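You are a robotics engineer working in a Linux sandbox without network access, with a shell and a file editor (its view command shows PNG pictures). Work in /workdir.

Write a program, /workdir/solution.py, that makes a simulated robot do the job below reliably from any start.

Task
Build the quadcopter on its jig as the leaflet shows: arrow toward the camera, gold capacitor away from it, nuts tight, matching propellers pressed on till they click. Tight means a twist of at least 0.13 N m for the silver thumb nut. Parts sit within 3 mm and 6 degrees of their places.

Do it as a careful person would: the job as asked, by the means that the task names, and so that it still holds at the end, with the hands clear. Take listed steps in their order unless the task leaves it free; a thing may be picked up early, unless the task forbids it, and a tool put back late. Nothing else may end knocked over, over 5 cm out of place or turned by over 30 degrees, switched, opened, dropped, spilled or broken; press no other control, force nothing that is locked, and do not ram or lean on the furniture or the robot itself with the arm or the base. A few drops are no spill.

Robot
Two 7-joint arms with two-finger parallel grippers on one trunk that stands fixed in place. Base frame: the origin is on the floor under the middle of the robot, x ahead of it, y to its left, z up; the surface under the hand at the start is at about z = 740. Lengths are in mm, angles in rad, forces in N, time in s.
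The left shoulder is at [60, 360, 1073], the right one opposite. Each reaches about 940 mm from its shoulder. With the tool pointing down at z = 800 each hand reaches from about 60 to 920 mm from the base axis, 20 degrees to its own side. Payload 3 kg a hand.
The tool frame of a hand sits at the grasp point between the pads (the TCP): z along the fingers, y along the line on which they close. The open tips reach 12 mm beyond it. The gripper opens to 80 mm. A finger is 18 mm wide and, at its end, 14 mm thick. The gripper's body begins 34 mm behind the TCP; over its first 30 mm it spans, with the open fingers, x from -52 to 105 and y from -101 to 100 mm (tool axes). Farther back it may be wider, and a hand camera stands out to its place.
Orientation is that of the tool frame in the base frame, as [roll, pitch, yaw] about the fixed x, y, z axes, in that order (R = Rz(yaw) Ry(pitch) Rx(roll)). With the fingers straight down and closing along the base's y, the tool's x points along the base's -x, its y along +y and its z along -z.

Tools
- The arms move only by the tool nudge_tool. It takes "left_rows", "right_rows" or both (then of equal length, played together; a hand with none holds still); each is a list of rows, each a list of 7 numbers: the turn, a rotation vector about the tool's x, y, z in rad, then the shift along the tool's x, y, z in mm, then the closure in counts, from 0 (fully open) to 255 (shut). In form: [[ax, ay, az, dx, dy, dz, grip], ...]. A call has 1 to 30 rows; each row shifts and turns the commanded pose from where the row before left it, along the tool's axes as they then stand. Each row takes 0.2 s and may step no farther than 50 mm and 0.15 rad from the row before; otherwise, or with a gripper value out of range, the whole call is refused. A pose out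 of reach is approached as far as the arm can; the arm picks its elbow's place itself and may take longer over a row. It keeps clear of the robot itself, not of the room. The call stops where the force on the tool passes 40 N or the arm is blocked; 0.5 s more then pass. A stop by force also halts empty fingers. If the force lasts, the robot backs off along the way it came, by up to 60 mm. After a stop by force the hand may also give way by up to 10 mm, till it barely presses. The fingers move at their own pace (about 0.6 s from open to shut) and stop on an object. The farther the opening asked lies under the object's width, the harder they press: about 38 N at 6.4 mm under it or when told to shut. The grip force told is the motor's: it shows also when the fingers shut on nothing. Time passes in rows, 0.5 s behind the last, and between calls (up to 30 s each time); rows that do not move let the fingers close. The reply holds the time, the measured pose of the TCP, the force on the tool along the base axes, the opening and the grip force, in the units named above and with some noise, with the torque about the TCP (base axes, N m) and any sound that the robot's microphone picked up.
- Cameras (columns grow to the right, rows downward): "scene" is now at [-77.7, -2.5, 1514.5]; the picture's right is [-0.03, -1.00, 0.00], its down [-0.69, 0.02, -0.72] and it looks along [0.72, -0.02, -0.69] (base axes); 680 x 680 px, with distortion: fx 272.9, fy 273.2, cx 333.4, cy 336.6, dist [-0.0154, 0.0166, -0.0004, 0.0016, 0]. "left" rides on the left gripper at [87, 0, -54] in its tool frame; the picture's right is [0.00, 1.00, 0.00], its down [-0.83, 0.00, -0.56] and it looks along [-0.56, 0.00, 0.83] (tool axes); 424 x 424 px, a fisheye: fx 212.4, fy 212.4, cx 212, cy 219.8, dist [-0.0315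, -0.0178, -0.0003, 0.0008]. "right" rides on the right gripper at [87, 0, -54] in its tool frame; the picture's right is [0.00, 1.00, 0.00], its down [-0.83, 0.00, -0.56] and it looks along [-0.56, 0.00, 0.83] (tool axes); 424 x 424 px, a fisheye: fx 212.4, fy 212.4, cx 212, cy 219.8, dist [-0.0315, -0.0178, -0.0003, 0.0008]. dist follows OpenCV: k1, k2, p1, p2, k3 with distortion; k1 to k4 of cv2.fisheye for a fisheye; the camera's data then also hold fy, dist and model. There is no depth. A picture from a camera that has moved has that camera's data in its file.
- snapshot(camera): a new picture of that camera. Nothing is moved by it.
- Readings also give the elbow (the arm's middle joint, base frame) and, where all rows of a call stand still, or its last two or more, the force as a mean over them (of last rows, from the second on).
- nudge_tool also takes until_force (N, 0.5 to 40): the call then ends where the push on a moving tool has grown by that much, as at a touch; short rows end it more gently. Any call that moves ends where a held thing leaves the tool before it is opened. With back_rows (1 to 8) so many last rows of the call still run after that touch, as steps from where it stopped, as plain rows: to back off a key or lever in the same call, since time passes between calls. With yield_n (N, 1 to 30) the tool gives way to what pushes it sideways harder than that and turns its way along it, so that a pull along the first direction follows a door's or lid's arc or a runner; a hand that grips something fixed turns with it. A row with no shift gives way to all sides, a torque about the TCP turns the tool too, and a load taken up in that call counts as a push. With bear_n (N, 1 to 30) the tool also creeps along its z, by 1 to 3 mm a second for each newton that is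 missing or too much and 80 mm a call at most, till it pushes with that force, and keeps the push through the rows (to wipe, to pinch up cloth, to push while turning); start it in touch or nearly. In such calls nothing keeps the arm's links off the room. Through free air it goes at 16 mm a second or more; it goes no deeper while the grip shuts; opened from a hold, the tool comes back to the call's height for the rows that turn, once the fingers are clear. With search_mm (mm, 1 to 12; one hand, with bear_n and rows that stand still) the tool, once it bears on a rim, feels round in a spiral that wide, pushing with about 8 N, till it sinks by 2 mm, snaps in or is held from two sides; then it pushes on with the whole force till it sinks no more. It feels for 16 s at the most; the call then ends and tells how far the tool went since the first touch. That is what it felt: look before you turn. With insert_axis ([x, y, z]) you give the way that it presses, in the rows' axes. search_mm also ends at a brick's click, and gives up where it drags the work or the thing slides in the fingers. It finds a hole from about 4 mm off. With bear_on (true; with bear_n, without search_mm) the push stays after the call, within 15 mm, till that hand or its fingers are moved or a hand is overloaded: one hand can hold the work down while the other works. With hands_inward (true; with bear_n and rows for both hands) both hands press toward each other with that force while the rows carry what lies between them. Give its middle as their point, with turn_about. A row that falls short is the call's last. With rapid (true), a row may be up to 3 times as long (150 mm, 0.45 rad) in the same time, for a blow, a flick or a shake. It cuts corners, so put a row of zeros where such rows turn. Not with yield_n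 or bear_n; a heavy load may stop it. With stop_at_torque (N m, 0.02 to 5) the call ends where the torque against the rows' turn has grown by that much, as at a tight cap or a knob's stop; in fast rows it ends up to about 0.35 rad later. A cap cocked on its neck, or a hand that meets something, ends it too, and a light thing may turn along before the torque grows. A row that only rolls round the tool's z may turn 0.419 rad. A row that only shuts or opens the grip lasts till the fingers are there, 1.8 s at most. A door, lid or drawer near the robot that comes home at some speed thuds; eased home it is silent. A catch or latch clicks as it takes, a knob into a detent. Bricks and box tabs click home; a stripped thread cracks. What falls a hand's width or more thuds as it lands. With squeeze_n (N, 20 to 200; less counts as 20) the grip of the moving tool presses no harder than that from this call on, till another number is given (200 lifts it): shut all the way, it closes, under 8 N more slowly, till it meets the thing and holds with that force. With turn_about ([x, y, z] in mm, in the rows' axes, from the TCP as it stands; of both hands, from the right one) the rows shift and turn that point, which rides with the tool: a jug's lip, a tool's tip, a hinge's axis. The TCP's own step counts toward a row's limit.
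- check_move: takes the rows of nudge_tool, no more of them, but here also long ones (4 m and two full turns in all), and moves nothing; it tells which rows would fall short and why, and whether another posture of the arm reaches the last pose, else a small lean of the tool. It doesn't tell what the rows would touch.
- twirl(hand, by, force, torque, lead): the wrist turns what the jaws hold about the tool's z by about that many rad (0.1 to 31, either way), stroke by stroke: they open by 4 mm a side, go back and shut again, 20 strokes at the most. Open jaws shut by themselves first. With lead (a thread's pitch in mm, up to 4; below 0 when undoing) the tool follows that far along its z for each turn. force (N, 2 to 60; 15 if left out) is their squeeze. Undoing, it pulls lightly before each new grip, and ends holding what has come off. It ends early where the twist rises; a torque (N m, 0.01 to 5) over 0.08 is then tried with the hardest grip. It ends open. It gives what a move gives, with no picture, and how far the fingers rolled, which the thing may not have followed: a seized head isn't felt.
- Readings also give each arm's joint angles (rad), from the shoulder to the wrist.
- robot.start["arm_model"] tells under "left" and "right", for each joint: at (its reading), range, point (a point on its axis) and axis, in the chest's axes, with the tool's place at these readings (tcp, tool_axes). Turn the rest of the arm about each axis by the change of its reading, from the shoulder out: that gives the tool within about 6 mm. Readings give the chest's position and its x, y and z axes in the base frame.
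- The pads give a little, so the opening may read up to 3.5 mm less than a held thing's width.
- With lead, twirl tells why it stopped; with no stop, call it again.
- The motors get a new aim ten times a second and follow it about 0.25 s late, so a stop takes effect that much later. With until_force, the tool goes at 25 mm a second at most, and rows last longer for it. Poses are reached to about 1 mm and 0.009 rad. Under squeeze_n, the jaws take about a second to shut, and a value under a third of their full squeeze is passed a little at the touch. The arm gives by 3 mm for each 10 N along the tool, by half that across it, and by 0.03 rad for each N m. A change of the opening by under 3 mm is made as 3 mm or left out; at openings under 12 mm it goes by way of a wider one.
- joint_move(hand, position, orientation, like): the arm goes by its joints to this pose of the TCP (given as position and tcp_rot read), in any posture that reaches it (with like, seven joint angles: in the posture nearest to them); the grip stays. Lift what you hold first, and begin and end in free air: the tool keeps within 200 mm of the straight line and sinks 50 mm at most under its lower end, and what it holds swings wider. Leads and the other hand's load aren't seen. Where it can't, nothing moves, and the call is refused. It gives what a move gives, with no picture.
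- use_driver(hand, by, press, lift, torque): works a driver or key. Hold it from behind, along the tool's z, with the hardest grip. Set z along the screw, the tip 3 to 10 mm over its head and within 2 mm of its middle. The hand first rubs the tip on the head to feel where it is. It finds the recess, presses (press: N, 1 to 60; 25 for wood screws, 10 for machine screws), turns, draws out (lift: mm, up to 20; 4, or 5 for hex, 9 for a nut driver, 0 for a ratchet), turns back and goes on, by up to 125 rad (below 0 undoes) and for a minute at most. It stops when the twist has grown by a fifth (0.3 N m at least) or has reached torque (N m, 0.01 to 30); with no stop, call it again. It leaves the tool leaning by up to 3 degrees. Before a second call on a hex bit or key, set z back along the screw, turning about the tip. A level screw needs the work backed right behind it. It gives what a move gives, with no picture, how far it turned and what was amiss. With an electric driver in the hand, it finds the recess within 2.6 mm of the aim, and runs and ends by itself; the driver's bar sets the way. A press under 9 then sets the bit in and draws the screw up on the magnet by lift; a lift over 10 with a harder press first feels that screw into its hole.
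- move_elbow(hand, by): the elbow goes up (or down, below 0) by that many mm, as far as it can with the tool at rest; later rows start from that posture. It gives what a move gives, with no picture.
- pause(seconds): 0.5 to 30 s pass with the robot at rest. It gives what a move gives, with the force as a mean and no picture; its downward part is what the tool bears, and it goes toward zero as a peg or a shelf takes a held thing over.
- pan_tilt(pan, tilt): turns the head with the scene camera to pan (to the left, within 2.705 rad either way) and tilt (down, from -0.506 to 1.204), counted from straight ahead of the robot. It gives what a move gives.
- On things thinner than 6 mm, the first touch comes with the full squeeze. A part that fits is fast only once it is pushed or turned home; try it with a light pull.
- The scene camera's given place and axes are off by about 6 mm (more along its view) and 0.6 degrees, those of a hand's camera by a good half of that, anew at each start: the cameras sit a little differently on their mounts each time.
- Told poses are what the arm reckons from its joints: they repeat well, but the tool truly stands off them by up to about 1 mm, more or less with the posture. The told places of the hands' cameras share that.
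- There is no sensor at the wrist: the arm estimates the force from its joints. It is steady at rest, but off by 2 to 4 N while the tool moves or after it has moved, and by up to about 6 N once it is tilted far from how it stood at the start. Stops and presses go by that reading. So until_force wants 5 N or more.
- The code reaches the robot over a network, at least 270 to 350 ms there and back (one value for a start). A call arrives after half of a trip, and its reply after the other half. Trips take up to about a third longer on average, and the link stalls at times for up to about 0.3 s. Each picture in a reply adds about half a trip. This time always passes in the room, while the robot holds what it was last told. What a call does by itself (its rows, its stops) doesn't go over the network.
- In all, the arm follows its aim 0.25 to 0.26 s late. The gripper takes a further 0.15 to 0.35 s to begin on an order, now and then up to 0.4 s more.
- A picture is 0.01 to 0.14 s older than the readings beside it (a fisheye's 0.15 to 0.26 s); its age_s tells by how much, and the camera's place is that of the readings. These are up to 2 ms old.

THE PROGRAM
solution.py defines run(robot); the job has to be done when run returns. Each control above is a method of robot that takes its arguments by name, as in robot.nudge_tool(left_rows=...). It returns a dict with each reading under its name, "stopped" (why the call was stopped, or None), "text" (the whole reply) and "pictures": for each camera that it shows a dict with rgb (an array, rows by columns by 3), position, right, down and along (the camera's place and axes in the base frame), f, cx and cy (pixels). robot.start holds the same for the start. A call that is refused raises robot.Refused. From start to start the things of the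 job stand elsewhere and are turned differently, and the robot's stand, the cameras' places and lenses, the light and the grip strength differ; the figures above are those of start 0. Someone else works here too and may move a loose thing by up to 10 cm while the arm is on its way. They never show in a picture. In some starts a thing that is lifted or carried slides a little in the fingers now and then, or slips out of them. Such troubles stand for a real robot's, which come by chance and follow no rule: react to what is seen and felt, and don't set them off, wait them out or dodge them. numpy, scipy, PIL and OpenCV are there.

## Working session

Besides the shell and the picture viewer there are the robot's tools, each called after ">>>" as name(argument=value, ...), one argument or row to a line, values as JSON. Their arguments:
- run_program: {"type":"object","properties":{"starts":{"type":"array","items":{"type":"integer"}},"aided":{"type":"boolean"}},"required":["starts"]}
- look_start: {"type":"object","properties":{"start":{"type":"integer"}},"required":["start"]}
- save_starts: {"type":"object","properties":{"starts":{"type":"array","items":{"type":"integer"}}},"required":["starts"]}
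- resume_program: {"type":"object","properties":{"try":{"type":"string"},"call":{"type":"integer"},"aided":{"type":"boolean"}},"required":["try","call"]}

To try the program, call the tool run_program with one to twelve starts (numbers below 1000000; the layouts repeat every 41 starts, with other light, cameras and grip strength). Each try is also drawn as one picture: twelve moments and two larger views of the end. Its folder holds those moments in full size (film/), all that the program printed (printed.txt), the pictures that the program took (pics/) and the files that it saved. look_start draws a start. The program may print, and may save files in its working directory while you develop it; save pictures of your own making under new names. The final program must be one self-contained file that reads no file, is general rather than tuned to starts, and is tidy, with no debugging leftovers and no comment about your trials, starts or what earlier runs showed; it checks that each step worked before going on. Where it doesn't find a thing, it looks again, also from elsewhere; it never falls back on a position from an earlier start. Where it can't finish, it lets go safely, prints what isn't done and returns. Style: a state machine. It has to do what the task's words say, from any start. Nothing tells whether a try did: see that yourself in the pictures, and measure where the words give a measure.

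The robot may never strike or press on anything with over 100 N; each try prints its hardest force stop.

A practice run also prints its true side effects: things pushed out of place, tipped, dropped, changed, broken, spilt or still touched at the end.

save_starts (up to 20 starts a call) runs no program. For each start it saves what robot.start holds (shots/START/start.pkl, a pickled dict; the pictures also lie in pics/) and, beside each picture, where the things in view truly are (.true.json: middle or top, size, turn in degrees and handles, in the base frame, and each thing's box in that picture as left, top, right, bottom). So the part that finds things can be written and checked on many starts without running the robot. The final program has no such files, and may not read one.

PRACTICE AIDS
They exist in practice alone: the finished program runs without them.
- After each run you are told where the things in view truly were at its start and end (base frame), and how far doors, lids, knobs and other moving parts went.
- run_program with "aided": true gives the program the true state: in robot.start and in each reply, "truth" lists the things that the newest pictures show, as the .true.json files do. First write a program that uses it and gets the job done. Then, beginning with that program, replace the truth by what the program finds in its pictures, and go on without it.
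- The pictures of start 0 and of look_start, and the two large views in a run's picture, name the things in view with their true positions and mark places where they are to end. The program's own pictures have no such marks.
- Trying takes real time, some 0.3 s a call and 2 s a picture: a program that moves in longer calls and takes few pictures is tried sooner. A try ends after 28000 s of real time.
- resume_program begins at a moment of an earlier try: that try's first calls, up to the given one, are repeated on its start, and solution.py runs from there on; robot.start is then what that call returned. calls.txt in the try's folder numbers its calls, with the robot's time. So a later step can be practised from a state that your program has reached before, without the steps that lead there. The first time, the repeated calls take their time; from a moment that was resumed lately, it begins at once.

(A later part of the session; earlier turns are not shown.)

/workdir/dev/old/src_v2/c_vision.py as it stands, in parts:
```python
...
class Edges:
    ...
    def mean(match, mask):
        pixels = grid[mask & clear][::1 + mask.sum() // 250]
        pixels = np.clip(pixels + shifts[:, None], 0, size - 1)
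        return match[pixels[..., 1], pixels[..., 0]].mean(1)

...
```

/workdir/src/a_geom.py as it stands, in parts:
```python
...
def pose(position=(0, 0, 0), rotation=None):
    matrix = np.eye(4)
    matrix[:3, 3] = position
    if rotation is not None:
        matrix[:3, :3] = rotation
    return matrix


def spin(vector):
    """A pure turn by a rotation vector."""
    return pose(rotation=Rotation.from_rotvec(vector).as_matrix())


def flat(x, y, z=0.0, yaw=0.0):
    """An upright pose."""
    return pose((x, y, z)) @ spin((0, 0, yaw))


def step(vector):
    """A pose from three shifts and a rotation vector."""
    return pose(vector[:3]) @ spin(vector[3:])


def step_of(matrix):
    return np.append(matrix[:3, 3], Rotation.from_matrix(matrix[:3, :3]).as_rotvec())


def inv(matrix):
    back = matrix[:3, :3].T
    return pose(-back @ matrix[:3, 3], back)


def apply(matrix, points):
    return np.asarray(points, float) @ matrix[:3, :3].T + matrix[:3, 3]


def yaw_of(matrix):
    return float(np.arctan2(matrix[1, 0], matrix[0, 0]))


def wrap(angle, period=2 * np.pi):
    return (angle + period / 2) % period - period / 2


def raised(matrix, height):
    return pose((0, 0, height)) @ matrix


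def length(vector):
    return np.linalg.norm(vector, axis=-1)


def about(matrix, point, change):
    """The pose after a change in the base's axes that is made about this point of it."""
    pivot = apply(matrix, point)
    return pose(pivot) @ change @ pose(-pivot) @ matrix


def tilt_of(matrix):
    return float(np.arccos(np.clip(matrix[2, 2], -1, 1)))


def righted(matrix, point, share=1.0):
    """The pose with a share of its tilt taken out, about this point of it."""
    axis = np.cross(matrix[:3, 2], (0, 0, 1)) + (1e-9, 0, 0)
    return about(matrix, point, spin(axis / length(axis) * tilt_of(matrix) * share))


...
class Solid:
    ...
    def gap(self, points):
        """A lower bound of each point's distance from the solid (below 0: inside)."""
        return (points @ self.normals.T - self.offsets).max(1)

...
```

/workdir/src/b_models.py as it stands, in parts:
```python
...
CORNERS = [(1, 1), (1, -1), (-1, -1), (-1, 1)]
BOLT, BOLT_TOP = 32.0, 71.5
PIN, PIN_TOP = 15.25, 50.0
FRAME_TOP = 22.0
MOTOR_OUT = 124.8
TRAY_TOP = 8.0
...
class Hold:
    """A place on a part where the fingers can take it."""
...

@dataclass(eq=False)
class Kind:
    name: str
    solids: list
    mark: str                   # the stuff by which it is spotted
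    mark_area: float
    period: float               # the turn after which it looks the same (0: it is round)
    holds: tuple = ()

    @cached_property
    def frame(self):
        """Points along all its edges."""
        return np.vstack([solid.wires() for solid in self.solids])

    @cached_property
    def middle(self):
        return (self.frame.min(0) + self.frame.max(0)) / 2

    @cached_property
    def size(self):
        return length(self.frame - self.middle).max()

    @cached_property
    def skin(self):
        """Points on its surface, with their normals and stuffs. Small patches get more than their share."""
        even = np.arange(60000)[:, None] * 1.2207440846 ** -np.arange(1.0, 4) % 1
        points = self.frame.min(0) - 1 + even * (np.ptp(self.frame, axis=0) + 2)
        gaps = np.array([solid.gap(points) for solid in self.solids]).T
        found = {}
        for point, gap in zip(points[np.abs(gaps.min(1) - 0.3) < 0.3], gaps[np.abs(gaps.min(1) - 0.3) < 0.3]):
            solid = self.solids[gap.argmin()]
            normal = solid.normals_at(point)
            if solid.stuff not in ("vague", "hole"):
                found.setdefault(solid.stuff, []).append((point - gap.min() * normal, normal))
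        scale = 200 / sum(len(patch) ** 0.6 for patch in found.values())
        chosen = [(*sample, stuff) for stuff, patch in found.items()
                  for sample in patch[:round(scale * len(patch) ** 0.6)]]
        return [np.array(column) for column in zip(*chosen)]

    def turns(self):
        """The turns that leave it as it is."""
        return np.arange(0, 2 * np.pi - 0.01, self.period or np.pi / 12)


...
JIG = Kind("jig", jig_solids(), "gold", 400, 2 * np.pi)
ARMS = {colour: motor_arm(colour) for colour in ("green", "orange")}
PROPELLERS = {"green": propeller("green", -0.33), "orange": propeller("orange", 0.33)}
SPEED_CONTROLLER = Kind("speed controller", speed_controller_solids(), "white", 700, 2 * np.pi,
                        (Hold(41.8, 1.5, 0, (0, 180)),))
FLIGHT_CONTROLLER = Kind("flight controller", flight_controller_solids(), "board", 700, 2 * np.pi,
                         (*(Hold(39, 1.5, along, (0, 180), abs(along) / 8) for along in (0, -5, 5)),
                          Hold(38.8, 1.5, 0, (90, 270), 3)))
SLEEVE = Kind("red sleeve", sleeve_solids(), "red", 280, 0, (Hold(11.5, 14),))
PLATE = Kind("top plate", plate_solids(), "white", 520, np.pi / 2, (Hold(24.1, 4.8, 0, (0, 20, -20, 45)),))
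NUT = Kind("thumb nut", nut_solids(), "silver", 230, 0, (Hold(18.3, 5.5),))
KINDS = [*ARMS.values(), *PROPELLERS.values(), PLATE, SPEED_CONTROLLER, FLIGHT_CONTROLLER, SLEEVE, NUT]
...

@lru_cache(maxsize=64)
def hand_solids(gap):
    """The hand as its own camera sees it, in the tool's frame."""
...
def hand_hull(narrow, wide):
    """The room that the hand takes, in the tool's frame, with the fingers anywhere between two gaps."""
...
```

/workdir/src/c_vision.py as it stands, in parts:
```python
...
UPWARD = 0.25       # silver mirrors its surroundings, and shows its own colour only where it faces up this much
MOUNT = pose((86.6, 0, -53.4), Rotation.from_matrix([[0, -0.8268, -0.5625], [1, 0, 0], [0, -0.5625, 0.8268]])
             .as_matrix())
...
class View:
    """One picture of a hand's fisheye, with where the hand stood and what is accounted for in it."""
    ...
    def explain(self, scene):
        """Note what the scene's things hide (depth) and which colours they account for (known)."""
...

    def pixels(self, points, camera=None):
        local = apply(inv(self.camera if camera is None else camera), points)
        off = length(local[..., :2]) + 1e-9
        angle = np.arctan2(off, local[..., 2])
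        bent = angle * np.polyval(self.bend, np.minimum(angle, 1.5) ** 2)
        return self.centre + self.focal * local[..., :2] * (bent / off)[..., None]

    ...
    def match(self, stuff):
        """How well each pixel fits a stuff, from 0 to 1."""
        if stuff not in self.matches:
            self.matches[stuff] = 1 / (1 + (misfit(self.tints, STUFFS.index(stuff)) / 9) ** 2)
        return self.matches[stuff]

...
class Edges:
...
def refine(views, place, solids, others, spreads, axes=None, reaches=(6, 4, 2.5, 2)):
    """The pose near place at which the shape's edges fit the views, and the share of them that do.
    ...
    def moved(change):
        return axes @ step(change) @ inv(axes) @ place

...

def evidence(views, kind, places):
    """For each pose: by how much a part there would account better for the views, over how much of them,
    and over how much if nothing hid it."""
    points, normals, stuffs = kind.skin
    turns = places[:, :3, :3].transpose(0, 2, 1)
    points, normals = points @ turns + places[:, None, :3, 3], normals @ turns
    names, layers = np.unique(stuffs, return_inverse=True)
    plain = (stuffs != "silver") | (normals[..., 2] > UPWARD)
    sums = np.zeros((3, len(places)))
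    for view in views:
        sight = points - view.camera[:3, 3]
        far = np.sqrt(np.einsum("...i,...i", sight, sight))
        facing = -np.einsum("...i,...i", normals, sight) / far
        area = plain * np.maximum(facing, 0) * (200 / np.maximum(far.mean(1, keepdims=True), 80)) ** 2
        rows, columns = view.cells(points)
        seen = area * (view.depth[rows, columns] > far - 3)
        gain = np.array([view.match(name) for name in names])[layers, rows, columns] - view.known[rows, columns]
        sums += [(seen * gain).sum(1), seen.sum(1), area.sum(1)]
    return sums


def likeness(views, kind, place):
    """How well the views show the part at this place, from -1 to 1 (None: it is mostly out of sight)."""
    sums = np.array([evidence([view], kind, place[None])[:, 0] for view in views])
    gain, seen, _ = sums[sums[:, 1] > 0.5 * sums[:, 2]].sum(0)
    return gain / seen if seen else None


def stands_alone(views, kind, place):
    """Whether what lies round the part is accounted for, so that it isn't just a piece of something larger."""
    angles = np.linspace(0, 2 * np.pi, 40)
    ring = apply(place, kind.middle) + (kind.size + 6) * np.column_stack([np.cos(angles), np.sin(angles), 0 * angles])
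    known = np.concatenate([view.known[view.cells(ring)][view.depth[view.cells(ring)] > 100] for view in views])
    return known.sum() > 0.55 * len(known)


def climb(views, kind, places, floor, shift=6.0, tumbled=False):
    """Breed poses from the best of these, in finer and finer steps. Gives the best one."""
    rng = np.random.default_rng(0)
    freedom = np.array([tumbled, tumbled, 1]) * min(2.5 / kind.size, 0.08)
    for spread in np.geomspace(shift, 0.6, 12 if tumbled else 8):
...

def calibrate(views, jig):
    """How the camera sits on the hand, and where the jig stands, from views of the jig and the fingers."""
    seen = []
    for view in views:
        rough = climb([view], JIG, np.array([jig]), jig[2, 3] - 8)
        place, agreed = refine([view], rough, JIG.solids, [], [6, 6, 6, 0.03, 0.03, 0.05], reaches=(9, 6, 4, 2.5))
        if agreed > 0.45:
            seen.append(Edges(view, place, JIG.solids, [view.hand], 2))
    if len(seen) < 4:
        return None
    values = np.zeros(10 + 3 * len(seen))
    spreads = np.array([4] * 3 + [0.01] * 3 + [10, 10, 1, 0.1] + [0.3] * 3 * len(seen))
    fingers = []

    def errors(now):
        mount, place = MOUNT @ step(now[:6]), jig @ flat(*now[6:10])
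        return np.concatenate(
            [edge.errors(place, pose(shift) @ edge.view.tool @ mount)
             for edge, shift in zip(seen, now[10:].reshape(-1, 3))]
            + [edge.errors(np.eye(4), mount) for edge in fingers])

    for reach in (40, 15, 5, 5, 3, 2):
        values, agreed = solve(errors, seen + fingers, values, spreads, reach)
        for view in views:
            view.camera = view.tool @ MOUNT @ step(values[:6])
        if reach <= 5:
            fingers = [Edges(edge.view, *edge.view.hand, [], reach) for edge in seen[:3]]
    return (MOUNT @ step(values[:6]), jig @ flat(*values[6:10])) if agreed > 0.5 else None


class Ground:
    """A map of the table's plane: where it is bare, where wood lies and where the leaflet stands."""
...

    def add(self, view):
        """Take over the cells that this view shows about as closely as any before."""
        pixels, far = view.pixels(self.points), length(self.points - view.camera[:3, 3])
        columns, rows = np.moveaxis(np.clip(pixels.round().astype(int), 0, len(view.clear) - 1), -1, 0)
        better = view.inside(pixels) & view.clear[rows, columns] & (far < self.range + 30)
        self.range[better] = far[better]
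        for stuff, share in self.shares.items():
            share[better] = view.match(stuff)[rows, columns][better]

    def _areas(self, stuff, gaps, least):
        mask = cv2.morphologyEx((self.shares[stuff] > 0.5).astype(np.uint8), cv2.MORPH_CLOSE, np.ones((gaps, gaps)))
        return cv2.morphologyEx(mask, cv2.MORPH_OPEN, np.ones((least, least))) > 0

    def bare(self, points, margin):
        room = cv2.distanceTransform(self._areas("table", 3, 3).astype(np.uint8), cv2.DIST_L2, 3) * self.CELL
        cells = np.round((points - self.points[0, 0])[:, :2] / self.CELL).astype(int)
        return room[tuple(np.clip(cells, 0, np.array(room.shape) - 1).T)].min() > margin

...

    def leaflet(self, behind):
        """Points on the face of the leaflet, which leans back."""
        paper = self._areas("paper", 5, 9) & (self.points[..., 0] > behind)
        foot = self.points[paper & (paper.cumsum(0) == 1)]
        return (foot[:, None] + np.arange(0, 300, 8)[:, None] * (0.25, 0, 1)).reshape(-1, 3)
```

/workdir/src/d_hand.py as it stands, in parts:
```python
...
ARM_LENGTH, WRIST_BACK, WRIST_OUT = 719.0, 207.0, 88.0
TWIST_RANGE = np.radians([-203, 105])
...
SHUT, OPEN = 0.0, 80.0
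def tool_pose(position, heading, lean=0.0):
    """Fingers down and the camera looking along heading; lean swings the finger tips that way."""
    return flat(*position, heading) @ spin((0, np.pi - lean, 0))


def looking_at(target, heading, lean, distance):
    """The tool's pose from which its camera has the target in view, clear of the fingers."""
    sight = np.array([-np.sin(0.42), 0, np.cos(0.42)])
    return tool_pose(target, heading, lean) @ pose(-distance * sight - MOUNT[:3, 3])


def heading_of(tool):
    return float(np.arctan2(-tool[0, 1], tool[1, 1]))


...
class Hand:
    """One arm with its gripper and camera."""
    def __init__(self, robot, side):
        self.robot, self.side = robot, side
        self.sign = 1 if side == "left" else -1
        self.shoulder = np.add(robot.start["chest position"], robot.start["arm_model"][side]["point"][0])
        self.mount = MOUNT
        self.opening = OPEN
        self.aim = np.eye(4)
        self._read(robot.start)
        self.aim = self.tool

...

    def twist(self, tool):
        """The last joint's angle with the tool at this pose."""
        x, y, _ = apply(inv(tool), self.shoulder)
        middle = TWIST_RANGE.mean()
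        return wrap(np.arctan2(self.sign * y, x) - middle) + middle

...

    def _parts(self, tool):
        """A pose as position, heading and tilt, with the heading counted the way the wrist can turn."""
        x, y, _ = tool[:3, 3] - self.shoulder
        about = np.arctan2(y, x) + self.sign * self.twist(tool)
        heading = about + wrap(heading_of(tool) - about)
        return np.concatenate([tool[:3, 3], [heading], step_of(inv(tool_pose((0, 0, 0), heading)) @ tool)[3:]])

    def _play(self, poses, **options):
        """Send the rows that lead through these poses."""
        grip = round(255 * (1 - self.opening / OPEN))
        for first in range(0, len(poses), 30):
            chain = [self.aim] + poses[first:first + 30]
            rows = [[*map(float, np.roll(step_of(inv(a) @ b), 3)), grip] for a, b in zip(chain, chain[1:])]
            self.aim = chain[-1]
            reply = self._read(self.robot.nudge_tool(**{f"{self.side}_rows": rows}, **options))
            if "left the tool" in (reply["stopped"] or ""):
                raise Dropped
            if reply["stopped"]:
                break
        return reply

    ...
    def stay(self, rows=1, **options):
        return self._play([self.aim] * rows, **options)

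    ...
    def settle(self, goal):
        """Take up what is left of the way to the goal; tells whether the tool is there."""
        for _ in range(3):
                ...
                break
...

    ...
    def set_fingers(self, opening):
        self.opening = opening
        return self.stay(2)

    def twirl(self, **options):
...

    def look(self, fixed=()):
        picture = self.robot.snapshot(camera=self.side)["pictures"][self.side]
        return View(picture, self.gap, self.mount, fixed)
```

View /tmp/m.png

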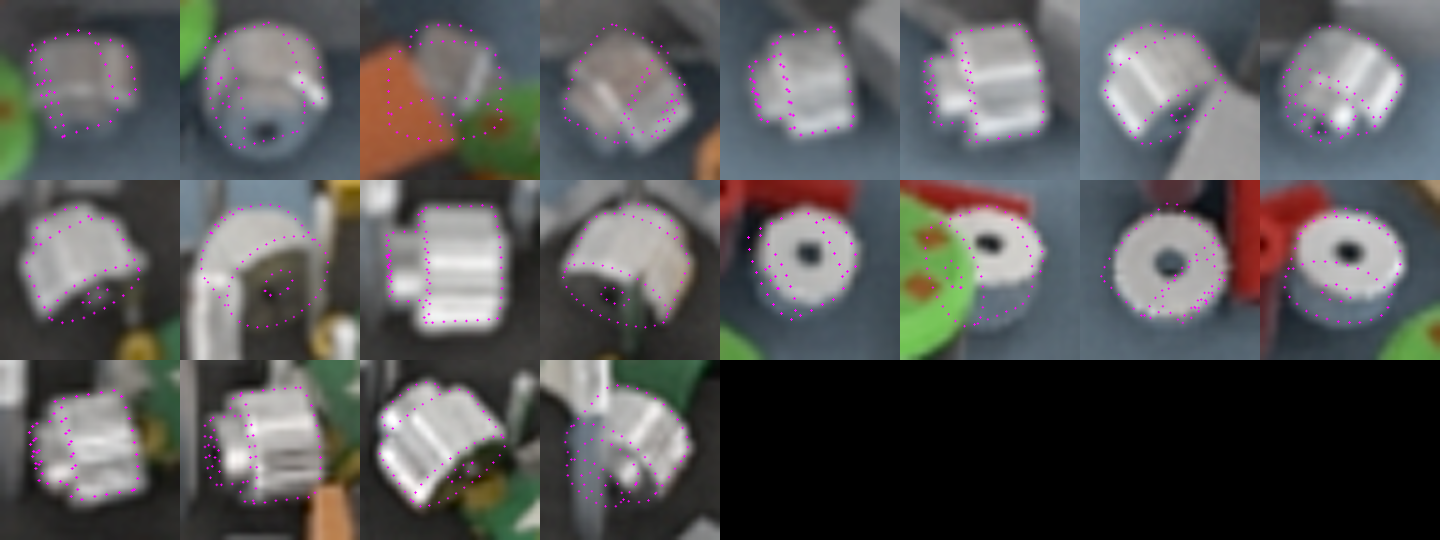

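```bash
cd /workdir/runs; python3 - <<'P'
import glob,re,collections,numpy as np
S=collections.defaultdict(list)
for f in glob.glob('01[012]_*/log.txt'):
    st=None;k=0
    for l in open(f):
        m=re.match(r'\[\d+\] (\w+)',l)
        if m: st=m[1];k=0;continue
        m=re.match(r"   refine \['(.*)'\].*agreed (.*)",l)
        if m and st in('measure_part','align','let_go'):
            k+=1; S[st,m[1].split()[-1] if 'contr' not in m[1] else m[1][:5],min(k,2) if st=='align' else 0].append(float(m[2]))
for k in sorted(S): print(k,len(S[k]),np.percentile(S[k],[0,10,50]).round(2))
P
grep -h "twirl\|TEXT" 011_start1/log.txt | head -8 | cut -c1-600; grep -h -A8 "press_home" 015_start8/log.txt | head -30 | cut -c1-220
```

```text
('align', 'arm', 1) 36 [0.06 0.74 0.82]
('align', 'arm', 2) 25 [0.3  0.56 0.76]
('align', 'fligh', 1) 8 [0.49 0.56 0.8 ]
('align', 'fligh', 2) 1 [0.88 0.88 0.88]
('align', 'jig', 2) 114 [0.64 0.71 0.8 ]
('align', 'nut', 1) 28 [0.35 0.65 1.  ]
('align', 'nut', 2) 2 [0.34 0.35 0.37]
('align', 'plate', 1) 6 [0.85 0.86 0.91]
('align', 'propeller', 1) 25 [0.52 0.61 0.7 ]
('align', 'sleeve', 1) 28 [0.58 0.62 0.76]
('align', 'speed', 1) 8 [0.28 0.48 0.61]
('let_go', 'arm', 0) 36 [0.14 0.73 0.84]
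('let_go', 'fligh', 0) 8 [0.71 0.76 0.84]
('let_go', 'nut', 0) 28 [0.6  0.99 1.  ]
('let_go', 'plate', 0) 6 [0.97 0.98 0.98]
('let_go', 'propeller', 0) 25 [0.57 0.7  0.83]
('let_go', 'sleeve', 0) 28 [0.33 0.47 0.69]
('let_go', 'speed', 0) 8 [0.56 0.58 0.64]
('measure_part', 'arm', 0) 38 [0.75 0.83 0.87]
('measure_part', 'fligh', 0) 8 [0.81 0.84 0.88]
('measure_part', 'nut', 0) 34 [0.73 0.95 1.  ]
('measure_part', 'plate', 0) 7 [0.88 0.89 0.96]
('measure_part', 'propeller', 0) 32 [0.8  0.91 0.98]
('measure_part', 'sleeve', 0) 28 [0.58 0.79 0.94]
('measure_part', 'speed', 0) 8 [0.83 0.84 0.88]
   TEXT fingers rolled: 19.722 | strokes: 7
   #314 t636.8 twirl {'hand': 'left', 'by': 31, 'force': 15, 'torque': 0.2, 'lead': 0.8} -> p[782.0, 32.1, 821.0] F[2.5, -1.6, 0.8] M[0.33, 0.35, 0.07] g29.3 {'fingers rolled': '19.722', 'strokes': '7'}
   TEXT fingers rolled: 15.533 | strokes: 6
   #315 t696.8 twirl {'hand': 'left', 'by': 31, 'force': 15, 'torque': 0.2, 'lead': 0.8} -> p[781.3, 32.4, 819.9] F[2.2, -2.3, 1.2] M[0.51, 0.3, -0.13] g29.1 {'fingers rolled': '15.533', 'strokes': '6'}
   TEXT fingers rolled: 2.356 | strokes: 4 | stopped: the twist at the wrist rose to the torque asked for
   #316 t729.3 twirl {'hand': 'left', 'by': 31, 'force': 15, 'torque': 0.2, 'lead': 0.8} -> p[782.1, 32.5, 820.2] F[2.2, -3.6, -1.2] M[0.53, 0.15, 0.03] g28.9 {'stopped': 'the twist at the wrist rose to the torque asked for', 'fingers rolled': '2.356', 'strokes': '4'}
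   TEXT fingers rolled: 17.104 | strokes: 6
   #338 t827.6 twirl {'hand': 'right', 'by': 31, 'force': 15, 'torque': 0.2, 'lead': 0.8} -> p[782.3, -33.1, 820.5] F[0.2, -0.5, -0.8] M[-0.04, -0.02, 0.21] g29.3 {'fingers rolled': '17.104', 'strokes': '6'}
```

```bash
cd /workdir; python3 - <<'P'
p='/workdir/src/c_vision.py'; s=open(p).read()
a=s.index('def evidence('); b=s.index('def calibrate(')
s=s[:a]+'''def evidence(views, kind, places):
    """For each pose: by how much a part there would account better for the views, over how much of them,
    and over how much if nothing hid it."""
    points, normals, stuffs = kind.skin
    turns = places[:, :3, :3].transpose(0, 2, 1)
    points, normals = points @ turns + places[:, None, :3, 3], normals @ turns
    names, layers = np.unique(stuffs, return_inverse=True)
    plain = (stuffs != "silver") | (normals[..., 2] > UPWARD)
    sums = np.zeros((3, len(places)))
    for view in views:
        sight = points - view.camera[:3, 3]
        far = np.sqrt(np.einsum("...i,...i", sight, sight))
        facing = np.maximum(-np.einsum("...i,...i", normals, sight) / far, 0)
        area = plain * facing / np.maximum(far.mean(1, keepdims=True), 80) ** 2
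        rows, columns = view.cells(points)
        seen = area * (view.depth[rows, columns] > far - 3)
        gain = np.array([view.match(name) for name in names])[layers, rows, columns] - view.known[rows, columns]
        sums += [(seen * gain).sum(1), seen.sum(1), area.sum(1)]
    return sums


def likeness(views, kind, place):
    """How well the views show the part at this place, from -1 to 1 (None: it is mostly out of sight)."""
    sums = np.array([evidence([view], kind, place[None])[:, 0] for view in views]).reshape(-1, 3)
    gain, seen, _ = sums[sums[:, 1] > 0.5 * sums[:, 2]].sum(0)
    return gain / seen if seen else None


def climb(views, kind, places, floor, sway=0.0):
    """The best pose that is bred from these, in finer and finer steps; its tilt may change if there is a sway."""
    rng, places = np.random.default_rng(0), np.array(places)
    freedom = np.array([sway > 0, sway > 0, 1]) * min(2.5 / kind.size, 0.03)
    for spread in np.geomspace(8, 0.6, 9):
        heights = places[:, 2, :3] @ kind.skin[0].T
        places[:, 2, 3] = np.maximum(np.minimum(places[:, 2, 3], floor + 105 - heights.max(1)), floor - heights.min(1))
        best = places[np.argsort(-evidence(views, kind, places)[0])[:12]]
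        places = np.repeat(best, 160 // len(best), 0)
        steps = rng.normal(size=(len(places), 6)) * spread * rng.uniform(0.2, 1.2, (len(places), 1))
        middles = places[:, :3, :3] @ kind.middle + places[:, :3, 3] + steps[:, :3]
        places[:, :3, :3] = Rotation.from_rotvec(steps[:, 3:] * freedom).as_matrix() @ places[:, :3, :3]
        places[:, :3, 3] = middles - places[:, :3, :3] @ kind.middle
        places = np.concatenate([best, places])
    return best[0]


def stands_alone(views, kind, place):
    """Whether what lies round the part is accounted for, so that it isn't just a piece of something larger."""
    angles = np.linspace(0, 2 * np.pi, 40)
    ring = apply(place, kind.middle) + (kind.size + 6) * np.column_stack([np.cos(angles), np.sin(angles), 0 * angles])
    known = np.concatenate([view.known[view.cells(ring)][view.depth[view.cells(ring)] > 100] for view in views])
    return known.sum() > 0.5 * len(known)


def pinpoint(views, kind, places, others, table, sway=0.0):
    """The pose near these that fits the views best, and the share of its edges that agree (0: it isn't there)."""
    place = climb(views, kind, places, table - 1, sway)
    if (likeness(views, kind, place) or 0) < 0.15 or not stands_alone(views, kind, place):
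        return place, 0
    tilt = sway / 3 + 1e-5
    return refine(views, place, kind.solids, others, [3, 3, 3, tilt, tilt, 0.1], pose(apply(place, kind.middle)))


def patches(view, kind, table):
    """Roughly where the patches of a kind's colour lie that nothing accounts for."""
    mask = (view.match(kind.mark) - view.known > 0.4) & (view.depth > 0)
    _, _, stats, middles = cv2.connectedComponentsWithStats(mask.astype(np.uint8))
    for middle, area in zip(middles[1:], stats[1:, cv2.CC_STAT_AREA]):
        point = view.point(middle, table + 20)
        scale = view.focal[0] / length(point - view.camera[:3, 3])
        around = tuple(slice(max(int(at - 70 * scale), 0), int(at + 70 * scale) + 1) for at in middle[::-1])
        if view.shows(point) and 0.15 < area / scale ** 2 / kind.mark_area < 4 and view.known[around].mean() > 0.4:
            yield point


def guesses(kind, eye, point, table, attitude, sway):
    """Poses of a part that has a patch of its colour on the ray through this point, within sway of the attitude."""
    rng, count = np.random.default_rng(0), 700
    turns = (Rotation.from_rotvec(rng.normal(size=(count, 3)) * sway) * Rotation.from_rotvec(attitude)
             * Rotation.from_rotvec(rng.uniform(0, 2 * np.pi, (count, 1)) * (0, 0, 1)))
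    anchors = turns.apply(rng.choice([solid.middle for solid in kind.solids if solid.stuff == kind.mark], count))
    places = np.tile(np.eye(4), (count, 1, 1))
    places[:, :3, :3] = turns.as_matrix()
    lowest = (places[:, 2, :3] @ kind.skin[0].T).min(1)
    levels = table + BOLT_TOP * rng.uniform(size=count) ** 2 + anchors[:, 2] - lowest
    places[:, :3, 3] = eye + (point - eye) * ((levels - eye[2]) / (point[2] - eye[2]))[:, None] - anchors
    return places


def discover(views, kind, others, table, tumbled=False):
    """The parts of a kind that the views show beside the others: upright ones, or in any attitude."""
    attitudes = [((0, 0, 0), 0.0)] + [(attitude, kind.sway) for attitude in ATTITUDES if tumbled]
    found, tried = [], []
    for view in views:
        for point in list(patches(view, kind, table)):
            if view.known[view.cells(point)] > 0.5 or any(length(point - other) < 8 for other in tried):
                continue
            tried.append(point)
            showing, best = [one for one in views if one.shows(point)], (None, AGREED)
            for attitude, sway in attitudes:
                fit = pinpoint(showing, kind, guesses(kind, view.camera[:3, 3], point, table, attitude, sway),
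                               others, table, sway)
                if fit[1] > best[1]:
                    best = fit[0], fit[1] + 0.04
            if best[0] is not None:
                found.append(Thing(kind, kind.way_up(best[0])))
                others = others + [found[-1].shape]
                for one in views:
                    one.explain(others[-1:])
    return found


'''+s[b:]
s=s.replace("climb([view], JIG, np.array([jig]), jig[2, 3] - 8)","climb([view], JIG, [jig], jig[2, 3] - 8)")
s=s.replace('''    def pixels(self, points, camera=None):''','''    def shows(self, point, within=450):
        return self.depth[self.cells(point)] > 0 and length(point - self.camera[:3, 3]) < within

    def pixels(self, points, camera=None):''')
s=s.replace('''MOUNT = pose''','''AGREED = 0.45       # the share of a shape's edges that have to be found
# The turns that leave a part upright, on its side in eight directions, or upside down.
ATTITUDES = ([(0, 0, 0)] + [np.pi / 2 * np.array([np.cos(way), np.sin(way), 0]) for way in np.arange(8) * np.pi / 4]
             + [(np.pi, 0, 0)])
MOUNT = pose''',1)
s=s.replace("if agreed > 0.45:\n            seen.append","if agreed > AGREED:\n            seen.append").replace("if agreed > 0.5 else None","if agreed > AGREED else None")
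a=s.index('    def add(self, view):'); b=s.index('    def _areas(')
s=s[:a]+'''    def add(self, view):
        """Take over the cells that this view shows about as closely as any before."""
        cells, far = view.cells(self.points), length(self.points - view.camera[:3, 3])
        clear = cv2.erode(np.isinf(view.depth).astype(np.uint8), np.ones((5, 5))) > 0
        better = clear[cells] & (far < self.range + 30)
        self.range[better] = far[better]
        for stuff, share in self.shares.items():
            share[better] = view.match(stuff)[cells][better]

'''+s[b:]
a=s.index('    def bare(self'); b=s.index('    def leaflet(self')
s=s[:a]+'''    def bare(self, points):
        """The cells of bare table, and how far each is from anything else and from these points."""
        mask = self._areas("table", 3, 3).astype(np.uint8)
        cells = np.round((points - self.points[0, 0])[:, :2] / self.CELL).astype(int)
        mask[tuple(np.clip(cells, 0, np.array(mask.shape) - 1).T)] = 0
        return cv2.distanceTransform(mask, cv2.DIST_L2, 5) * self.CELL

    def wood(self):
        """Points just under the top of the tray and of the rack's board."""
        return self.points[self._areas("wood", 3, 3)] + (0, 0, TRAY_TOP - 2.5)

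'''+s[b:]
s=s.replace('''"""The cells of bare table, and how far each is from anything else and from these points."""''','''"""How far the table is bare round each cell, and free of these points."""''')
open(p,'w').write(s)

p='/workdir/src/b_models.py'; s=open(p).read()
s=s.replace('''    holds: tuple = ()

''','''    holds: tuple = ()
    sway: float = 0.35          # how far it may lean from standing or lying, once it has fallen
    reversible: bool = False

''')
s=s.replace('''        return np.arange(0, 2 * np.pi - 0.01, self.period or np.pi / 12)
''','''        return [flat(0, 0, 0, yaw) for yaw in np.arange(0, 2 * np.pi - 0.01, self.period or np.pi / 12)]

    def like(self, place, wanted):
        """The pose that is the same as place for such a part, and nearest to the wanted one."""
        yaw = yaw_of(inv(place) @ wanted)
        return place @ flat(0, 0, 0, yaw - wrap(yaw, self.period) if self.period else yaw)

    def way_up(self, place):
        if self.reversible and place[2, 2] < 0:
            return about(place, self.middle, spin(np.pi * place[:3, 0]))
        return place
''')
s=s.replace('''(Hold(11.5, 14),))''','''(Hold(11.5, 14),), reversible=True)''').replace('''(Hold(18.3, 5.5),))''','''(Hold(18.3, 5.5),), sway=0)''')
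a=s.index('@dataclass(eq=False)\nclass Thing'); b=s.index('@lru_cache(maxsize=64)\ndef hand_solids')
s=s[:a]+'''@dataclass(eq=False)
class Thing:
    kind: Kind
    place: np.ndarray

    @property
    def shape(self):
        return self.place, self.kind.solids

    @property
    def middle(self):
        return apply(self.place, self.kind.middle)

    @property
    def frame(self):
        return apply(self.place, self.kind.frame)


@dataclass(eq=False)
class Step:
    """A part to fit."""
    name: str
    kind: Kind
    seat: np.ndarray            # where its foot ends
    post: float                 # how far the posts that take it stand out there
    play: float = 2.5           # how high over its seat it may stop when it is put on
    base: "Step" = None         # the step whose part carries this one, where the jig doesn't
    fast: bool = True           # false as long as it has yet to be tightened or clicked
    part: Thing = None          # the part, once it sits there


def leaflet():
    """The steps of the leaflet, in its order."""
    arms, sleeves, nuts, propellers = [], [], [], []
    arm_top = FRAME_TOP + 6

    def on_jig(name, kind, seat, post_top=BOLT_TOP, **more):
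        return Step(name, kind, seat, post_top - seat[2, 3], **more)

    for (sx, sy), corner in zip(CORNERS, ("far left", "far right", "near right", "near left")):
        colour = "green" if sx == sy else "orange"
        outward = flat(0, 0, FRAME_TOP, np.arctan2(sy, sx))
        arms.append(on_jig(f"{corner} motor arm", ARMS[colour], outward @ flat(MOTOR_OUT, 0)))
        sleeves.append(on_jig(f"{corner} sleeve", SLEEVE, flat(sx * BOLT, sy * BOLT, arm_top)))
        nuts.append(on_jig(f"{corner} nut", NUT, flat(sx * BOLT, sy * BOLT, arm_top + 33.5), play=6.5, fast=False))
        propellers.append(Step(f"{corner} propeller", PROPELLERS[colour], flat(0, 0, 24), 9, 4, arms[-1], False))
    boards = [on_jig(kind.name, kind, flat(0, 0, foot), PIN_TOP)
              for kind, foot in ((SPEED_CONTROLLER, arm_top), (FLIGHT_CONTROLLER, arm_top + 9.8))]
    return arms + boards + sleeves + [on_jig(PLATE.name, PLATE, flat(0, 0, arm_top + 30))] + nuts + propellers


'''+s[b:]
open(p,'w').write(s)

p='/workdir/src/d_hand.py'; s=open(p).read()
a=s.index('    def twist(self, tool):'); b=s.index('    def _parts(')
s=s[:a]+'''    def _shoulder_from(self, tools):
        return np.einsum("...ji,...j->i...", tools[..., :3, :3], self.shoulder - tools[..., :3, 3])

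    def twist(self, tools):
        """The last joint's angle with the tool at these poses."""
        x, y, _ = self._shoulder_from(tools)
        middle = TWIST_RANGE.mean()
        return wrap(np.arctan2(self.sign * y, x) - middle) + middle

    def spare_reach(self, tools):
        """How many mm the arm could still stretch at these poses (below 0: it doesn't get there)."""
        x, y, z = self._shoulder_from(tools)
        allowed = (np.abs(self.twist(tools) - TWIST_RANGE.mean()) < np.ptp(TWIST_RANGE) / 2)
        allowed &= self.sign * tools[..., 1, 3] > -280
        return np.where(allowed, ARM_LENGTH - np.hypot(np.hypot(x, y) - WRIST_OUT, z + WRIST_BACK), -1)

'''+s[b:]
s=s.replace('''        self.opening = OPEN
        self.aim = np.eye(4)''','''        self.opening = OPEN
        self.load = 0           # the width of what it holds
        self.aim = np.eye(4)''')
s=s.replace('''            if "left the tool" in (reply["stopped"] or ""):
''','''            if self.load and (self.gap < self.load - 6 or "left the tool" in (reply["stopped"] or "")):
''')
s=s.replace('''        self.opening = opening
        return self.stay(2)''','''        self.opening, self.load = opening, 0
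        return self.stay(2)''')
s=s.replace('''    def look(self, fixed=()):
        picture = self.robot.snapshot(camera=self.side)["pictures"][self.side]
        return View(picture, self.gap, self.mount, fixed)''','''    def look(self):
        return View(self.robot.snapshot(camera=self.side)["pictures"][self.side], self.gap, self.mount)''')
open(p,'w').write(s)
P
cat > src/e_plan.py <<'P'
# ---------------------------------------------------------------- choosing a grip

FINGER_ROOMS = {13.0: 0, 6.0: 2.5}      # how much wider than a part the fingers open, and at what cost
LEANS = (0, 4, -4, 8, -8, 12, -12, 16, -16, 21, -21, 26, -26, 31, -31, 36, -36, 40, -40, -45, -50, -55)


@dataclass(eq=False)
class Grip:
    """A way to hold a kind of part."""
    tool: np.ndarray            # the tool's pose in the part's frame
    width: float
    opening: float
    cost: float


@dataclass(eq=False)
class Move:
    """A hand takes a part at one pose of its tool and lets go of it at another."""
    hand: Hand
    grip: Grip
    pick: np.ndarray
    put: np.ndarray
    cost: float
    aside: bool = False         # the part goes to a rest on the table, to be taken anew


@lru_cache(maxsize=None)
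def grips(kind):
    found = []
    for hold in kind.holds:
        for heading, lean, room in itertools.product(hold.headings, LEANS, FINGER_ROOMS):
            angle = np.radians(lean)
            tips = (hold.along, 0, hold.depth + 9 * abs(np.sin(angle)) + 4 * np.cos(angle))
            cost = (hold.cost + FINGER_ROOMS[room] + abs(lean) / 6 + (lean / 20) ** 2
                    + abs(wrap(heading - hold.headings[0], 180)) / 15)
            tool = tool_pose(tips, np.radians(heading), angle) @ pose((0, 0, -8))
            found.append(Grip(tool, hold.width, hold.width + room, cost))
    return sorted(found, key=lambda grip: grip.cost)


@dataclass(eq=False)
class Surroundings:
    """What a hand has to keep clear of."""
    points: np.ndarray
    table: float
    mishaps: list               # poses of the tool that didn't work out

    def near(self, point, lowest):
        close = (length(self.points[:, :2] - point[:2]) < 270) & (self.points[:, 2] > lowest - 12)
        return Surroundings(self.points[close], self.table, self.mishaps)

    def clearance(self, tool, narrow, wide):
        """How much room the hand has at this pose. All but the finger tips needs a margin on top."""
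        local, least = apply(inv(tool), self.points), 30.0
        for solid in hand_hull(narrow, wide):
            near = local[((local - solid.middle) ** 2).sum(1) < (solid.radius + least) ** 2]
            room = solid.gap(near).min(initial=99)
            if solid.stuff != "pad":
                room = min(room, apply(tool, solid.corners)[:, 2].min() - self.table) - 2
            least = min(least, room)
        return least

    def misgiving(self, tool):
        return sum(10 * np.exp(-length(step_of(inv(tool) @ other) / ([8] * 3 + [0.4] * 3)) ** 2)
                   for other in self.mishaps)


class Station:
    """A place of a part, and how the hands can hold it there."""

    def __init__(self, kind, place, surroundings, cost=0.0):
        self.kind, self.cost, self.stances = kind, cost, {}
        self.surroundings = surroundings.near(place[:3, 3], apply(place, kind.frame)[:, 2].min())
        tilt, options = tilt_of(place), [(0, place)]
        if tilt > 0.02:
            # The fingers need not match a fallen part exactly: they right it as they close, or the table does.
            if not kind.period:
                place = kind.like(place, flat(0, 0, 0, np.arctan2(place[1, 2], place[0, 2])) @ spin((0, tilt, 0)))
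            options = [(20 * angle + lift, raised(righted(place, kind.middle, min(angle / tilt, 1)), lift))
                       for angle in (0, 0.2, 0.4) for lift in (0, 2.5, 5)]
        self.costs, self.places = map(np.array, zip(*[(extra, one @ turn) for extra, one in options
                                                      for turn in kind.turns()]))

    def stance(self, hand, grip):
        """The cost and the tool's pose of the best way for this hand to have this grip here (None: there is none)."""
        if (hand, grip) not in self.stances:
            self.stances[hand, grip] = self._best_stance(hand, grip)
        return self.stances[hand, grip]

    def _best_stance(self, hand, grip):
        tools = self.places @ grip.tool
        spare, twist = hand.spare_reach(tools), hand.twist(tools)
        lean, roll, down, height = tools[:, 2].T
        tips = height + 12 * down - 9 * np.abs(lean) - (grip.opening / 2 + 15.5) * np.abs(roll)
        cramped = np.maximum(np.maximum(twist - TWIST_RANGE[1] + 0.4, TWIST_RANGE[0] + 0.3 - twist), 0)
        costs = self.costs + 30 / np.maximum(spare, 1) + 0.35 * np.abs(twist) + 3 * cramped + 8 * np.abs(roll)
        possible = (spare > 2.5) & (down < -0.5) & (np.abs(roll) < 0.6) & (tips > self.surroundings.table + 0.3)
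        best = None
        for number in sorted(np.flatnonzero(possible), key=costs.__getitem__):
            if best and costs[number] >= best[0]:
                break
            room = self.surroundings.clearance(tools[number], grip.width, grip.opening)
            if room > 0.8:
                cost = costs[number] + max(0, 4 / room - 0.5) + self.surroundings.misgiving(tools[number])
                best = (cost, tools[number]) if not best or cost < best[0] else best
        return best


def link(start, end, choices, limit):
    """The cheapest move from one station to another that costs less than the limit."""
    best = None
    for hand, grip in choices:
        if grip.cost >= limit:
            break
        pick = start.stance(hand, grip)
        put = pick and grip.cost + pick[0] < limit and end.stance(hand, grip)
        if put and grip.cost + pick[0] + put[0] < limit:
            best = Move(hand, grip, pick[1], put[1], grip.cost + pick[0] + put[0])
            limit = best.cost
    return best


def plan(hands, source, seat, rests, straight):
    """The next move of a part: to its seat if it may go straight there, or to one of the rests (cheapest first)."""
    choices = [(hand, grip) for grip in grips(source.kind) for hand in hands]
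    best = link(source, seat, choices, 60) if straight else None
    for rest in rests:
        limit = (best.cost if best else 90) - rest.cost
        if limit < 3:
            break
        first = link(source, rest, choices, limit - 1.5)
        second = first and link(seat, rest, choices, limit - first.cost)
        if second:
            best = Move(first.hand, first.grip, first.pick, first.put, first.cost + second.cost + rest.cost, True)
    return best


P
cat > src/f_job.py <<'P'
# ---------------------------------------------------------------- the job

TABLE_GUESS = 740.0
HOVER = 5.0                     # of a part over the posts that take it
TOUCH, PRESS = 7.0, 34.0        # N
NUT_TORQUE, THREAD_PITCH = 0.2, 0.8
TRIES = 9
# Where to look over the table, for the left hand and mirrored for the right: x, y, heading, lean.
SURVEY = [(620, 70, 0, 0), (660, 250, 0, 0), (660, 440, 0, 0), (840, 410, 0, 0.35), (850, 190, 0, 0.35)]
WIDER_SURVEY = [(760, 170, -1.3, 0), (760, 380, -1.3, 0), (680, 560, 0, 0), (840, 550, 0, 0.35), (760, 380, 1.0, 0)]
# How to look at one place from all sides: heading, lean.
SIDES = [(0, 0.45), (0, 0), (1.2, 0), (-1.2, 0.25), (-1.9, 0), (-3.0, -0.1)]


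class Job:
    """The state machine. Each state is a method that returns the next one."""

    def __init__(self, robot):
        self.robot = robot
        self.hands = [Hand(robot, "left"), Hand(robot, "right")]
        self.hand = self.hands[0]
        self.steps = leaflet()
        self.table = TABLE_GUESS
        self.jig = self.ground = None
        self.loose = []
        self.step = self.thing = self.move = None
        self.held = None        # the part's pose in the tool's frame
        self.seat = None        # where it is to go, as the hand that holds it sees it
        self.lost = None        # where a part was last, that is now unaccounted for
        self.mishaps = []
        self.tries = self.misses = 0

    def run(self):
        state = self.find_jig
        while state:
            try:
                state = state()
            except Dropped:
                state = self.recover
            except self.robot.Refused as refusal:
                print(f"The robot refused a call: {refusal}")
                state = None
        self.finish()

    # -------- what is known of the table

    def fixed(self):
        return [thing for thing in [self.jig] + [step.part for step in self.steps] if thing]

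    def scene(self, *without):
        return [thing.shape for thing in self.fixed() + self.loose if thing not in without]

    def surroundings(self, *without):
        points = [thing.frame for thing in self.fixed() + self.loose if thing not in without]
        points += [self.ground.wood(), self.ground.leaflet(self.jig.place[0, 3] + 115)]
        return Surroundings(np.vstack(points), self.table, self.mishaps)

    def base(self):
        return self.step.base.part if self.step.base else self.jig

    def target(self):
        return self.base().place @ self.step.seat

    def is_missing(self, kind):
        needed = sum(step.kind is kind and not step.part for step in self.steps)
        return needed > sum(thing.kind is kind for thing in self.loose)

    def is_seated(self, thing):
        seat = thing.kind.like(self.target(), thing.place)
        off = thing.middle - apply(seat, thing.kind.middle)
        return (length(off[:2]) < 2.7 and -2.5 < off[2] < self.step.play
                and length(step_of(inv(seat) @ thing.place)[3:]) < np.radians(5.5))

    def review(self, views):
        """Account for the known things in the views, and forget those that are gone from their places."""
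        for view in views:
            view.explain([thing.shape for thing in self.fixed()])
        for thing in list(self.loose):
            score = likeness([view for view in views if view.shows(thing.middle, 300)], thing.kind, thing.place)
            if score is not None and score < 0.08:
                self.loose.remove(thing)
        for view in views:
            view.explain([thing.shape for thing in self.loose])

    def add_missing(self, views):
        """Take in the parts that are unaccounted for, and the lie of the table."""
        for kind in filter(self.is_missing, KINDS):
            self.loose += discover(views, kind, self.scene(), self.table, tumbled=self.tries and kind is self.step.kind)
        for view in views:
            self.ground.add(view)

    def rests(self, thing):
        """The stations on the bare table where a part can be set down, cheapest first."""
        kind, surroundings = thing.kind, self.surroundings(thing)
        room, points = self.ground.bare(surroundings.points)[::5, ::5], self.ground.points[::5, ::5]
        spots = points[room > kind.size + 12]
        costs = 6 + (length(spots - thing.middle) + length(spots - self.target()[:3, 3])) / 200
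        for number in np.argsort(costs)[:60]:
            for yaw in np.arange(0, kind.period or 0.1, np.pi / 4):
                place = flat(*spots[number], yaw) @ pose(-kind.middle * (1, 1, 0))
                yield Station(kind, place, surroundings, costs[number])

    # -------- moves that several states make

    def park(self, hand):
        goal = tool_pose((440, 540 * hand.sign, self.table + 280), 0)
        if length((hand.tool - goal)[:3, 3]) > 20:
            hand.travel(goal, self.table + 150)

    def travel(self, hand, goal):
        """Go there over all that lies on the table, with the other hand out of the way."""
        self.park(self.hands[hand is self.hands[0]])
        top = max([self.table + BOLT_TOP] + [thing.frame[:, 2].max() for thing in self.fixed() + self.loose])
        bulk = [solid.corners for solid in hand_hull(SHUT, round(hand.opening))]
        if hand.load:
            bulk.append(apply(self.held, self.thing.kind.frame))
        lowest = min((np.vstack(bulk) @ tool[2, :3]).min() for tool in (hand.aim, goal))
        return hand.travel(goal, top - lowest + (13 if hand.load else 40), pace=25 if hand.load else 40)

    def is_free(self, hand, tool, surroundings):
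        return hand.spare_reach(tool) > 3 and surroundings.clearance(tool, SHUT, round(hand.opening)) > 8

    def tour(self, hand, tools):
        """The views from these poses."""
        hand.opening, views = OPEN, []
        for tool in tools:
            if self.ground is None or self.is_free(hand, tool, self.surroundings()):
                self.travel(hand, tool)
                views.append(hand.look())
        return views

    def overlook(self, hand, vantages):
        return self.tour(hand, [looking_at((x, y * hand.sign, self.table), heading * hand.sign, lean, 255)
                                for x, y, heading, lean in vantages])

    def circle(self, hand, point, distance):
        middle = (*point[:2], self.table + FRAME_TOP)
        return self.tour(hand, [looking_at(middle, heading * hand.sign, lean, distance) for heading, lean in SIDES])

    def back_off(self):
        """Open the fingers a little, and lift the hand straight up."""
        self.hand.set_fingers(self.move.grip.opening)
        self.hand.move(raised(self.hand.aim, 42), pace=14)

    def holding(self, place):
        """The tool's pose that has the held part at this place."""
        return self.thing.kind.like(place, self.move.put @ self.held) @ inv(self.held)

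    def above_seat(self):
        return (self.hand.tool @ self.held)[2, 3] - self.seat[2, 3]

    def retry(self, why, state=None):
        """Count a mishap, and go on with the given state or take the step up again from its start."""
        print(f"{self.step.name}: {why}")
        self.tries += 1
        return state or self.take_stock

    # -------- getting to know the place

    def find_jig(self):
        for vantage in [(750, 30, 0, 0.1)] + SURVEY + WIDER_SURVEY:
            for hand in self.hands:
                found = discover(self.overlook(hand, [vantage]), JIG, [], self.table)
                if found:
                    self.jig = Thing(JIG, flat(*found[0].place[:2, 3], self.table, yaw_of(found[0].place)))
                    return self.calibrate
        print("The jig is nowhere to be seen.")
        return None

    def calibrate(self):
        places = []
        for hand in self.hands:
            views = self.circle(hand, self.jig.place[:3, 3], 165)
            result = calibrate(views, self.jig.place)
            result = result or calibrate(views + self.circle(hand, self.jig.place[:3, 3], 200), self.jig.place)
            if not result:
                print(f"The {hand.side} camera doesn't make out the jig.")
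                return None
            hand.mount, self.jig.place = result
            places.append(self.jig.place)
        self.jig.place = places[0] @ step(step_of(inv(places[0]) @ places[1]) / 2)
        self.table = self.jig.place[2, 3]
        return self.survey

    def survey(self):
        views = [view for hand in self.hands[::-1] for view in self.overlook(hand, SURVEY)]
        self.ground = Ground(self.table)
        self.review(views)
        self.add_missing(views)
        return self.next_step

    # -------- finding a part

    def next_step(self):
        self.step = next((step for step in self.steps if not step.part), None)
        self.tries, self.lost, self.mishaps = 0, None, []
        return self.step and self.take_stock

    def take_stock(self):
        return self.search if self.is_missing(self.step.kind) else self.choose_part

    def search(self):
        """Look from more and more places until all parts of the wanted kind are accounted for."""
        hands = sorted(self.hands, key=lambda hand: hand is not self.hand)
        rounds = [(self.circle, hand, self.lost, 190) for hand in hands if self.lost is not None]
        rounds += [(self.overlook, hand, vantages) for vantages in (SURVEY, WIDER_SURVEY) for hand in hands]
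        rounds += [(self.circle, hand, self.jig.place[:3, 3] + (0, 70 * hand.sign, 0), 190) for hand in hands]
        for look, *where in rounds:
            views = look(*where)
            self.review(views)
            self.add_missing(views)
            if not self.is_missing(self.step.kind):
                break
        return self.choose_part

    def choose_part(self):
        """Settle which part goes on next and how, unless one sits on the seat already."""
        step_, target = self.step, self.target()
        things = sorted((thing for thing in self.loose if thing.kind is step_.kind),
                        key=lambda thing: length((thing.place - target)[:2, 3]))
        seated = things and self.is_seated(things[0])
        if seated and step_.fast:
            step_.part = things[0]
            self.loose.remove(step_.part)
            return self.next_step
        if self.tries >= TRIES:
            return None
        if seated and step_.kind is NUT:
            self.thing = things[0]
            return self.tighten
        for self.thing in things:
            surroundings = self.surroundings(self.thing)
            source, seat = (Station(step_.kind, place, surroundings) for place in (self.thing.place, target))
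            self.move = plan(self.hands, source, seat, self.rests(self.thing), tilt_of(self.thing.place) < 0.02)
            if self.move:
                self.hand = self.move.hand
                return self.measure_part
        self.loose = [thing for thing in self.loose if thing not in things]
        self.tries += 2
        return self.retry("there is no way to take the part where it lies" if things else "the part isn't to be seen")

    def measure_part(self):
        """Look at the part from two sides, the second time from right over the grip."""
        hand, thing, kind, move = self.hand, self.thing, self.thing.kind, self.move
        hand.opening = move.grip.opening
        above, surroundings = raised(move.pick, 45), self.surroundings()
        level = flat(0, 0, 0, heading_of(above))
        aside = [pose(apply(level, shift)) @ above for shift in
                 ((70, 0, 20), (50, 0, 45), (0, 60, 15), (0, -60, 15), (-15, 60, 40), (-15, -60, 40), (-50, 0, 20))]
        aside = next((tool for tool in aside if self.is_free(hand, tool, surroundings)), raised(above, 60))
        self.travel(hand, aside)
        views = [hand.look()]
        hand.move(pose((*above[:2, 3], aside[2, 3]), above[:3, :3]), above)
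        views.append(hand.look())
        self.loose.remove(thing)
        self.review(views)
        sway = kind.sway * (tilt_of(thing.place) > 0.02)
        place, agreed = pinpoint(views, kind, [thing.place], self.scene(), self.table, sway)
        if agreed < AGREED:
            self.lost, state = thing.middle, self.retry("the part isn't where it was seen")
            self.add_missing(views)
            return state
        pick = kind.like(place, thing.place) @ inv(thing.place) @ move.pick
        change, move.pick, thing.place = step_of(inv(move.pick) @ pick), pick, place
        self.loose.append(thing)
        for view in views:
            view.explain([thing.shape])
        self.add_missing(views)
        if np.abs(change / ([5] * 3 + [0.1] * 3)).max() > 1 or not self.is_clear(pick):
            return self.retry("the part lies differently than it seemed")
        return self.grasp

    def is_clear(self, pick):
        grip = self.move.grip
        return self.surroundings(self.thing).clearance(pick, grip.width, grip.opening) > -1.5

    # -------- moving a part

    def grasp(self):
        hand, thing, grip, pick = self.hand, self.thing, self.move.grip, self.move.pick
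        hand.move(raised(pick, 40))
        blocked = hand.move(raised(pick, 14), pace=5, until_force=TOUCH)["stopped"]
        blocked = blocked or hand.move(pick, pace=2.5, until_force=TOUCH)["stopped"]
        if not blocked:
            hand.settle(pick)
        if length((hand.tool - pick)[:3, 3]) < 3.5:
            hand.set_fingers(SHUT)
        if abs(hand.gap - grip.width + 1) > 3:
            self.mishaps.append(pick)
            self.back_off()
            return self.retry("the fingers didn't get round the part as they should")
        self.held = inv(hand.tool) @ thing.kind.like(thing.place, pick @ inv(grip.tool))
        self.held[1, 3] = inv(grip.tool)[1, 3]
        hand.load, self.misses = grip.width, 0
        self.loose.remove(thing)
        hand.move(raised(hand.aim, 12), pace=4)
        return self.set_down if self.move.aside else self.carry

    def recover(self):
        """Get the empty hand clear of where the part fell."""
        self.lost = self.hand.tool[:3, 3]
        self.back_off()
        return self.retry("the part slipped out of the fingers")

    def set_aside(self):
        """Find a rest for the part in the fingers."""
        self.thing.place = self.hand.tool @ self.held
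        stances = (rest.stance(self.hand, self.move.grip) for rest in self.rests(self.thing))
        self.move.put = next(filter(None, stances), (0, self.move.pick))[1]
        return self.set_down

    def set_down(self):
        hand, put = self.hand, self.move.put
        self.travel(hand, raised(put, 16))
        if hand.move(raised(put, 1), pace=1.5, until_force=TOUCH)["stopped"]:
            hand.move(raised(hand.aim, 1.5))
        self.thing.place = put @ inv(self.move.grip.tool)
        self.loose.append(self.thing)
        self.back_off()
        self.tries += 0.5
        return self.take_stock

    def carry(self):
        if self.travel(self.hand, raised(self.holding(self.target()), self.step.post + HOVER)):
            return self.align
        self.mishaps.append(self.move.put)
        return self.retry("the hand didn't get over the seat", self.set_aside)

    # -------- fitting a part

    def check_hold(self, view):
        """Bring the part's pose in the fingers up to date; tells whether it is still held squarely."""
        solids, place, pads = self.thing.kind.solids, view.tool @ self.held, view.tool @ pose((0, 0, 6))
        fits = [refine([view], place, solids, [], [0.3, 0.5, 0.3, 0.01, 0.01, 0.02], pads, (5, 3, 2))]
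        for slide in (0, 3, 6):
            slid, agreed = refine([view], raised(place, -slide), solids, [], [1, 0.5, 2, 0.01, 0.06, 0.02], pads)
            fits.append((slid, agreed - 0.12))
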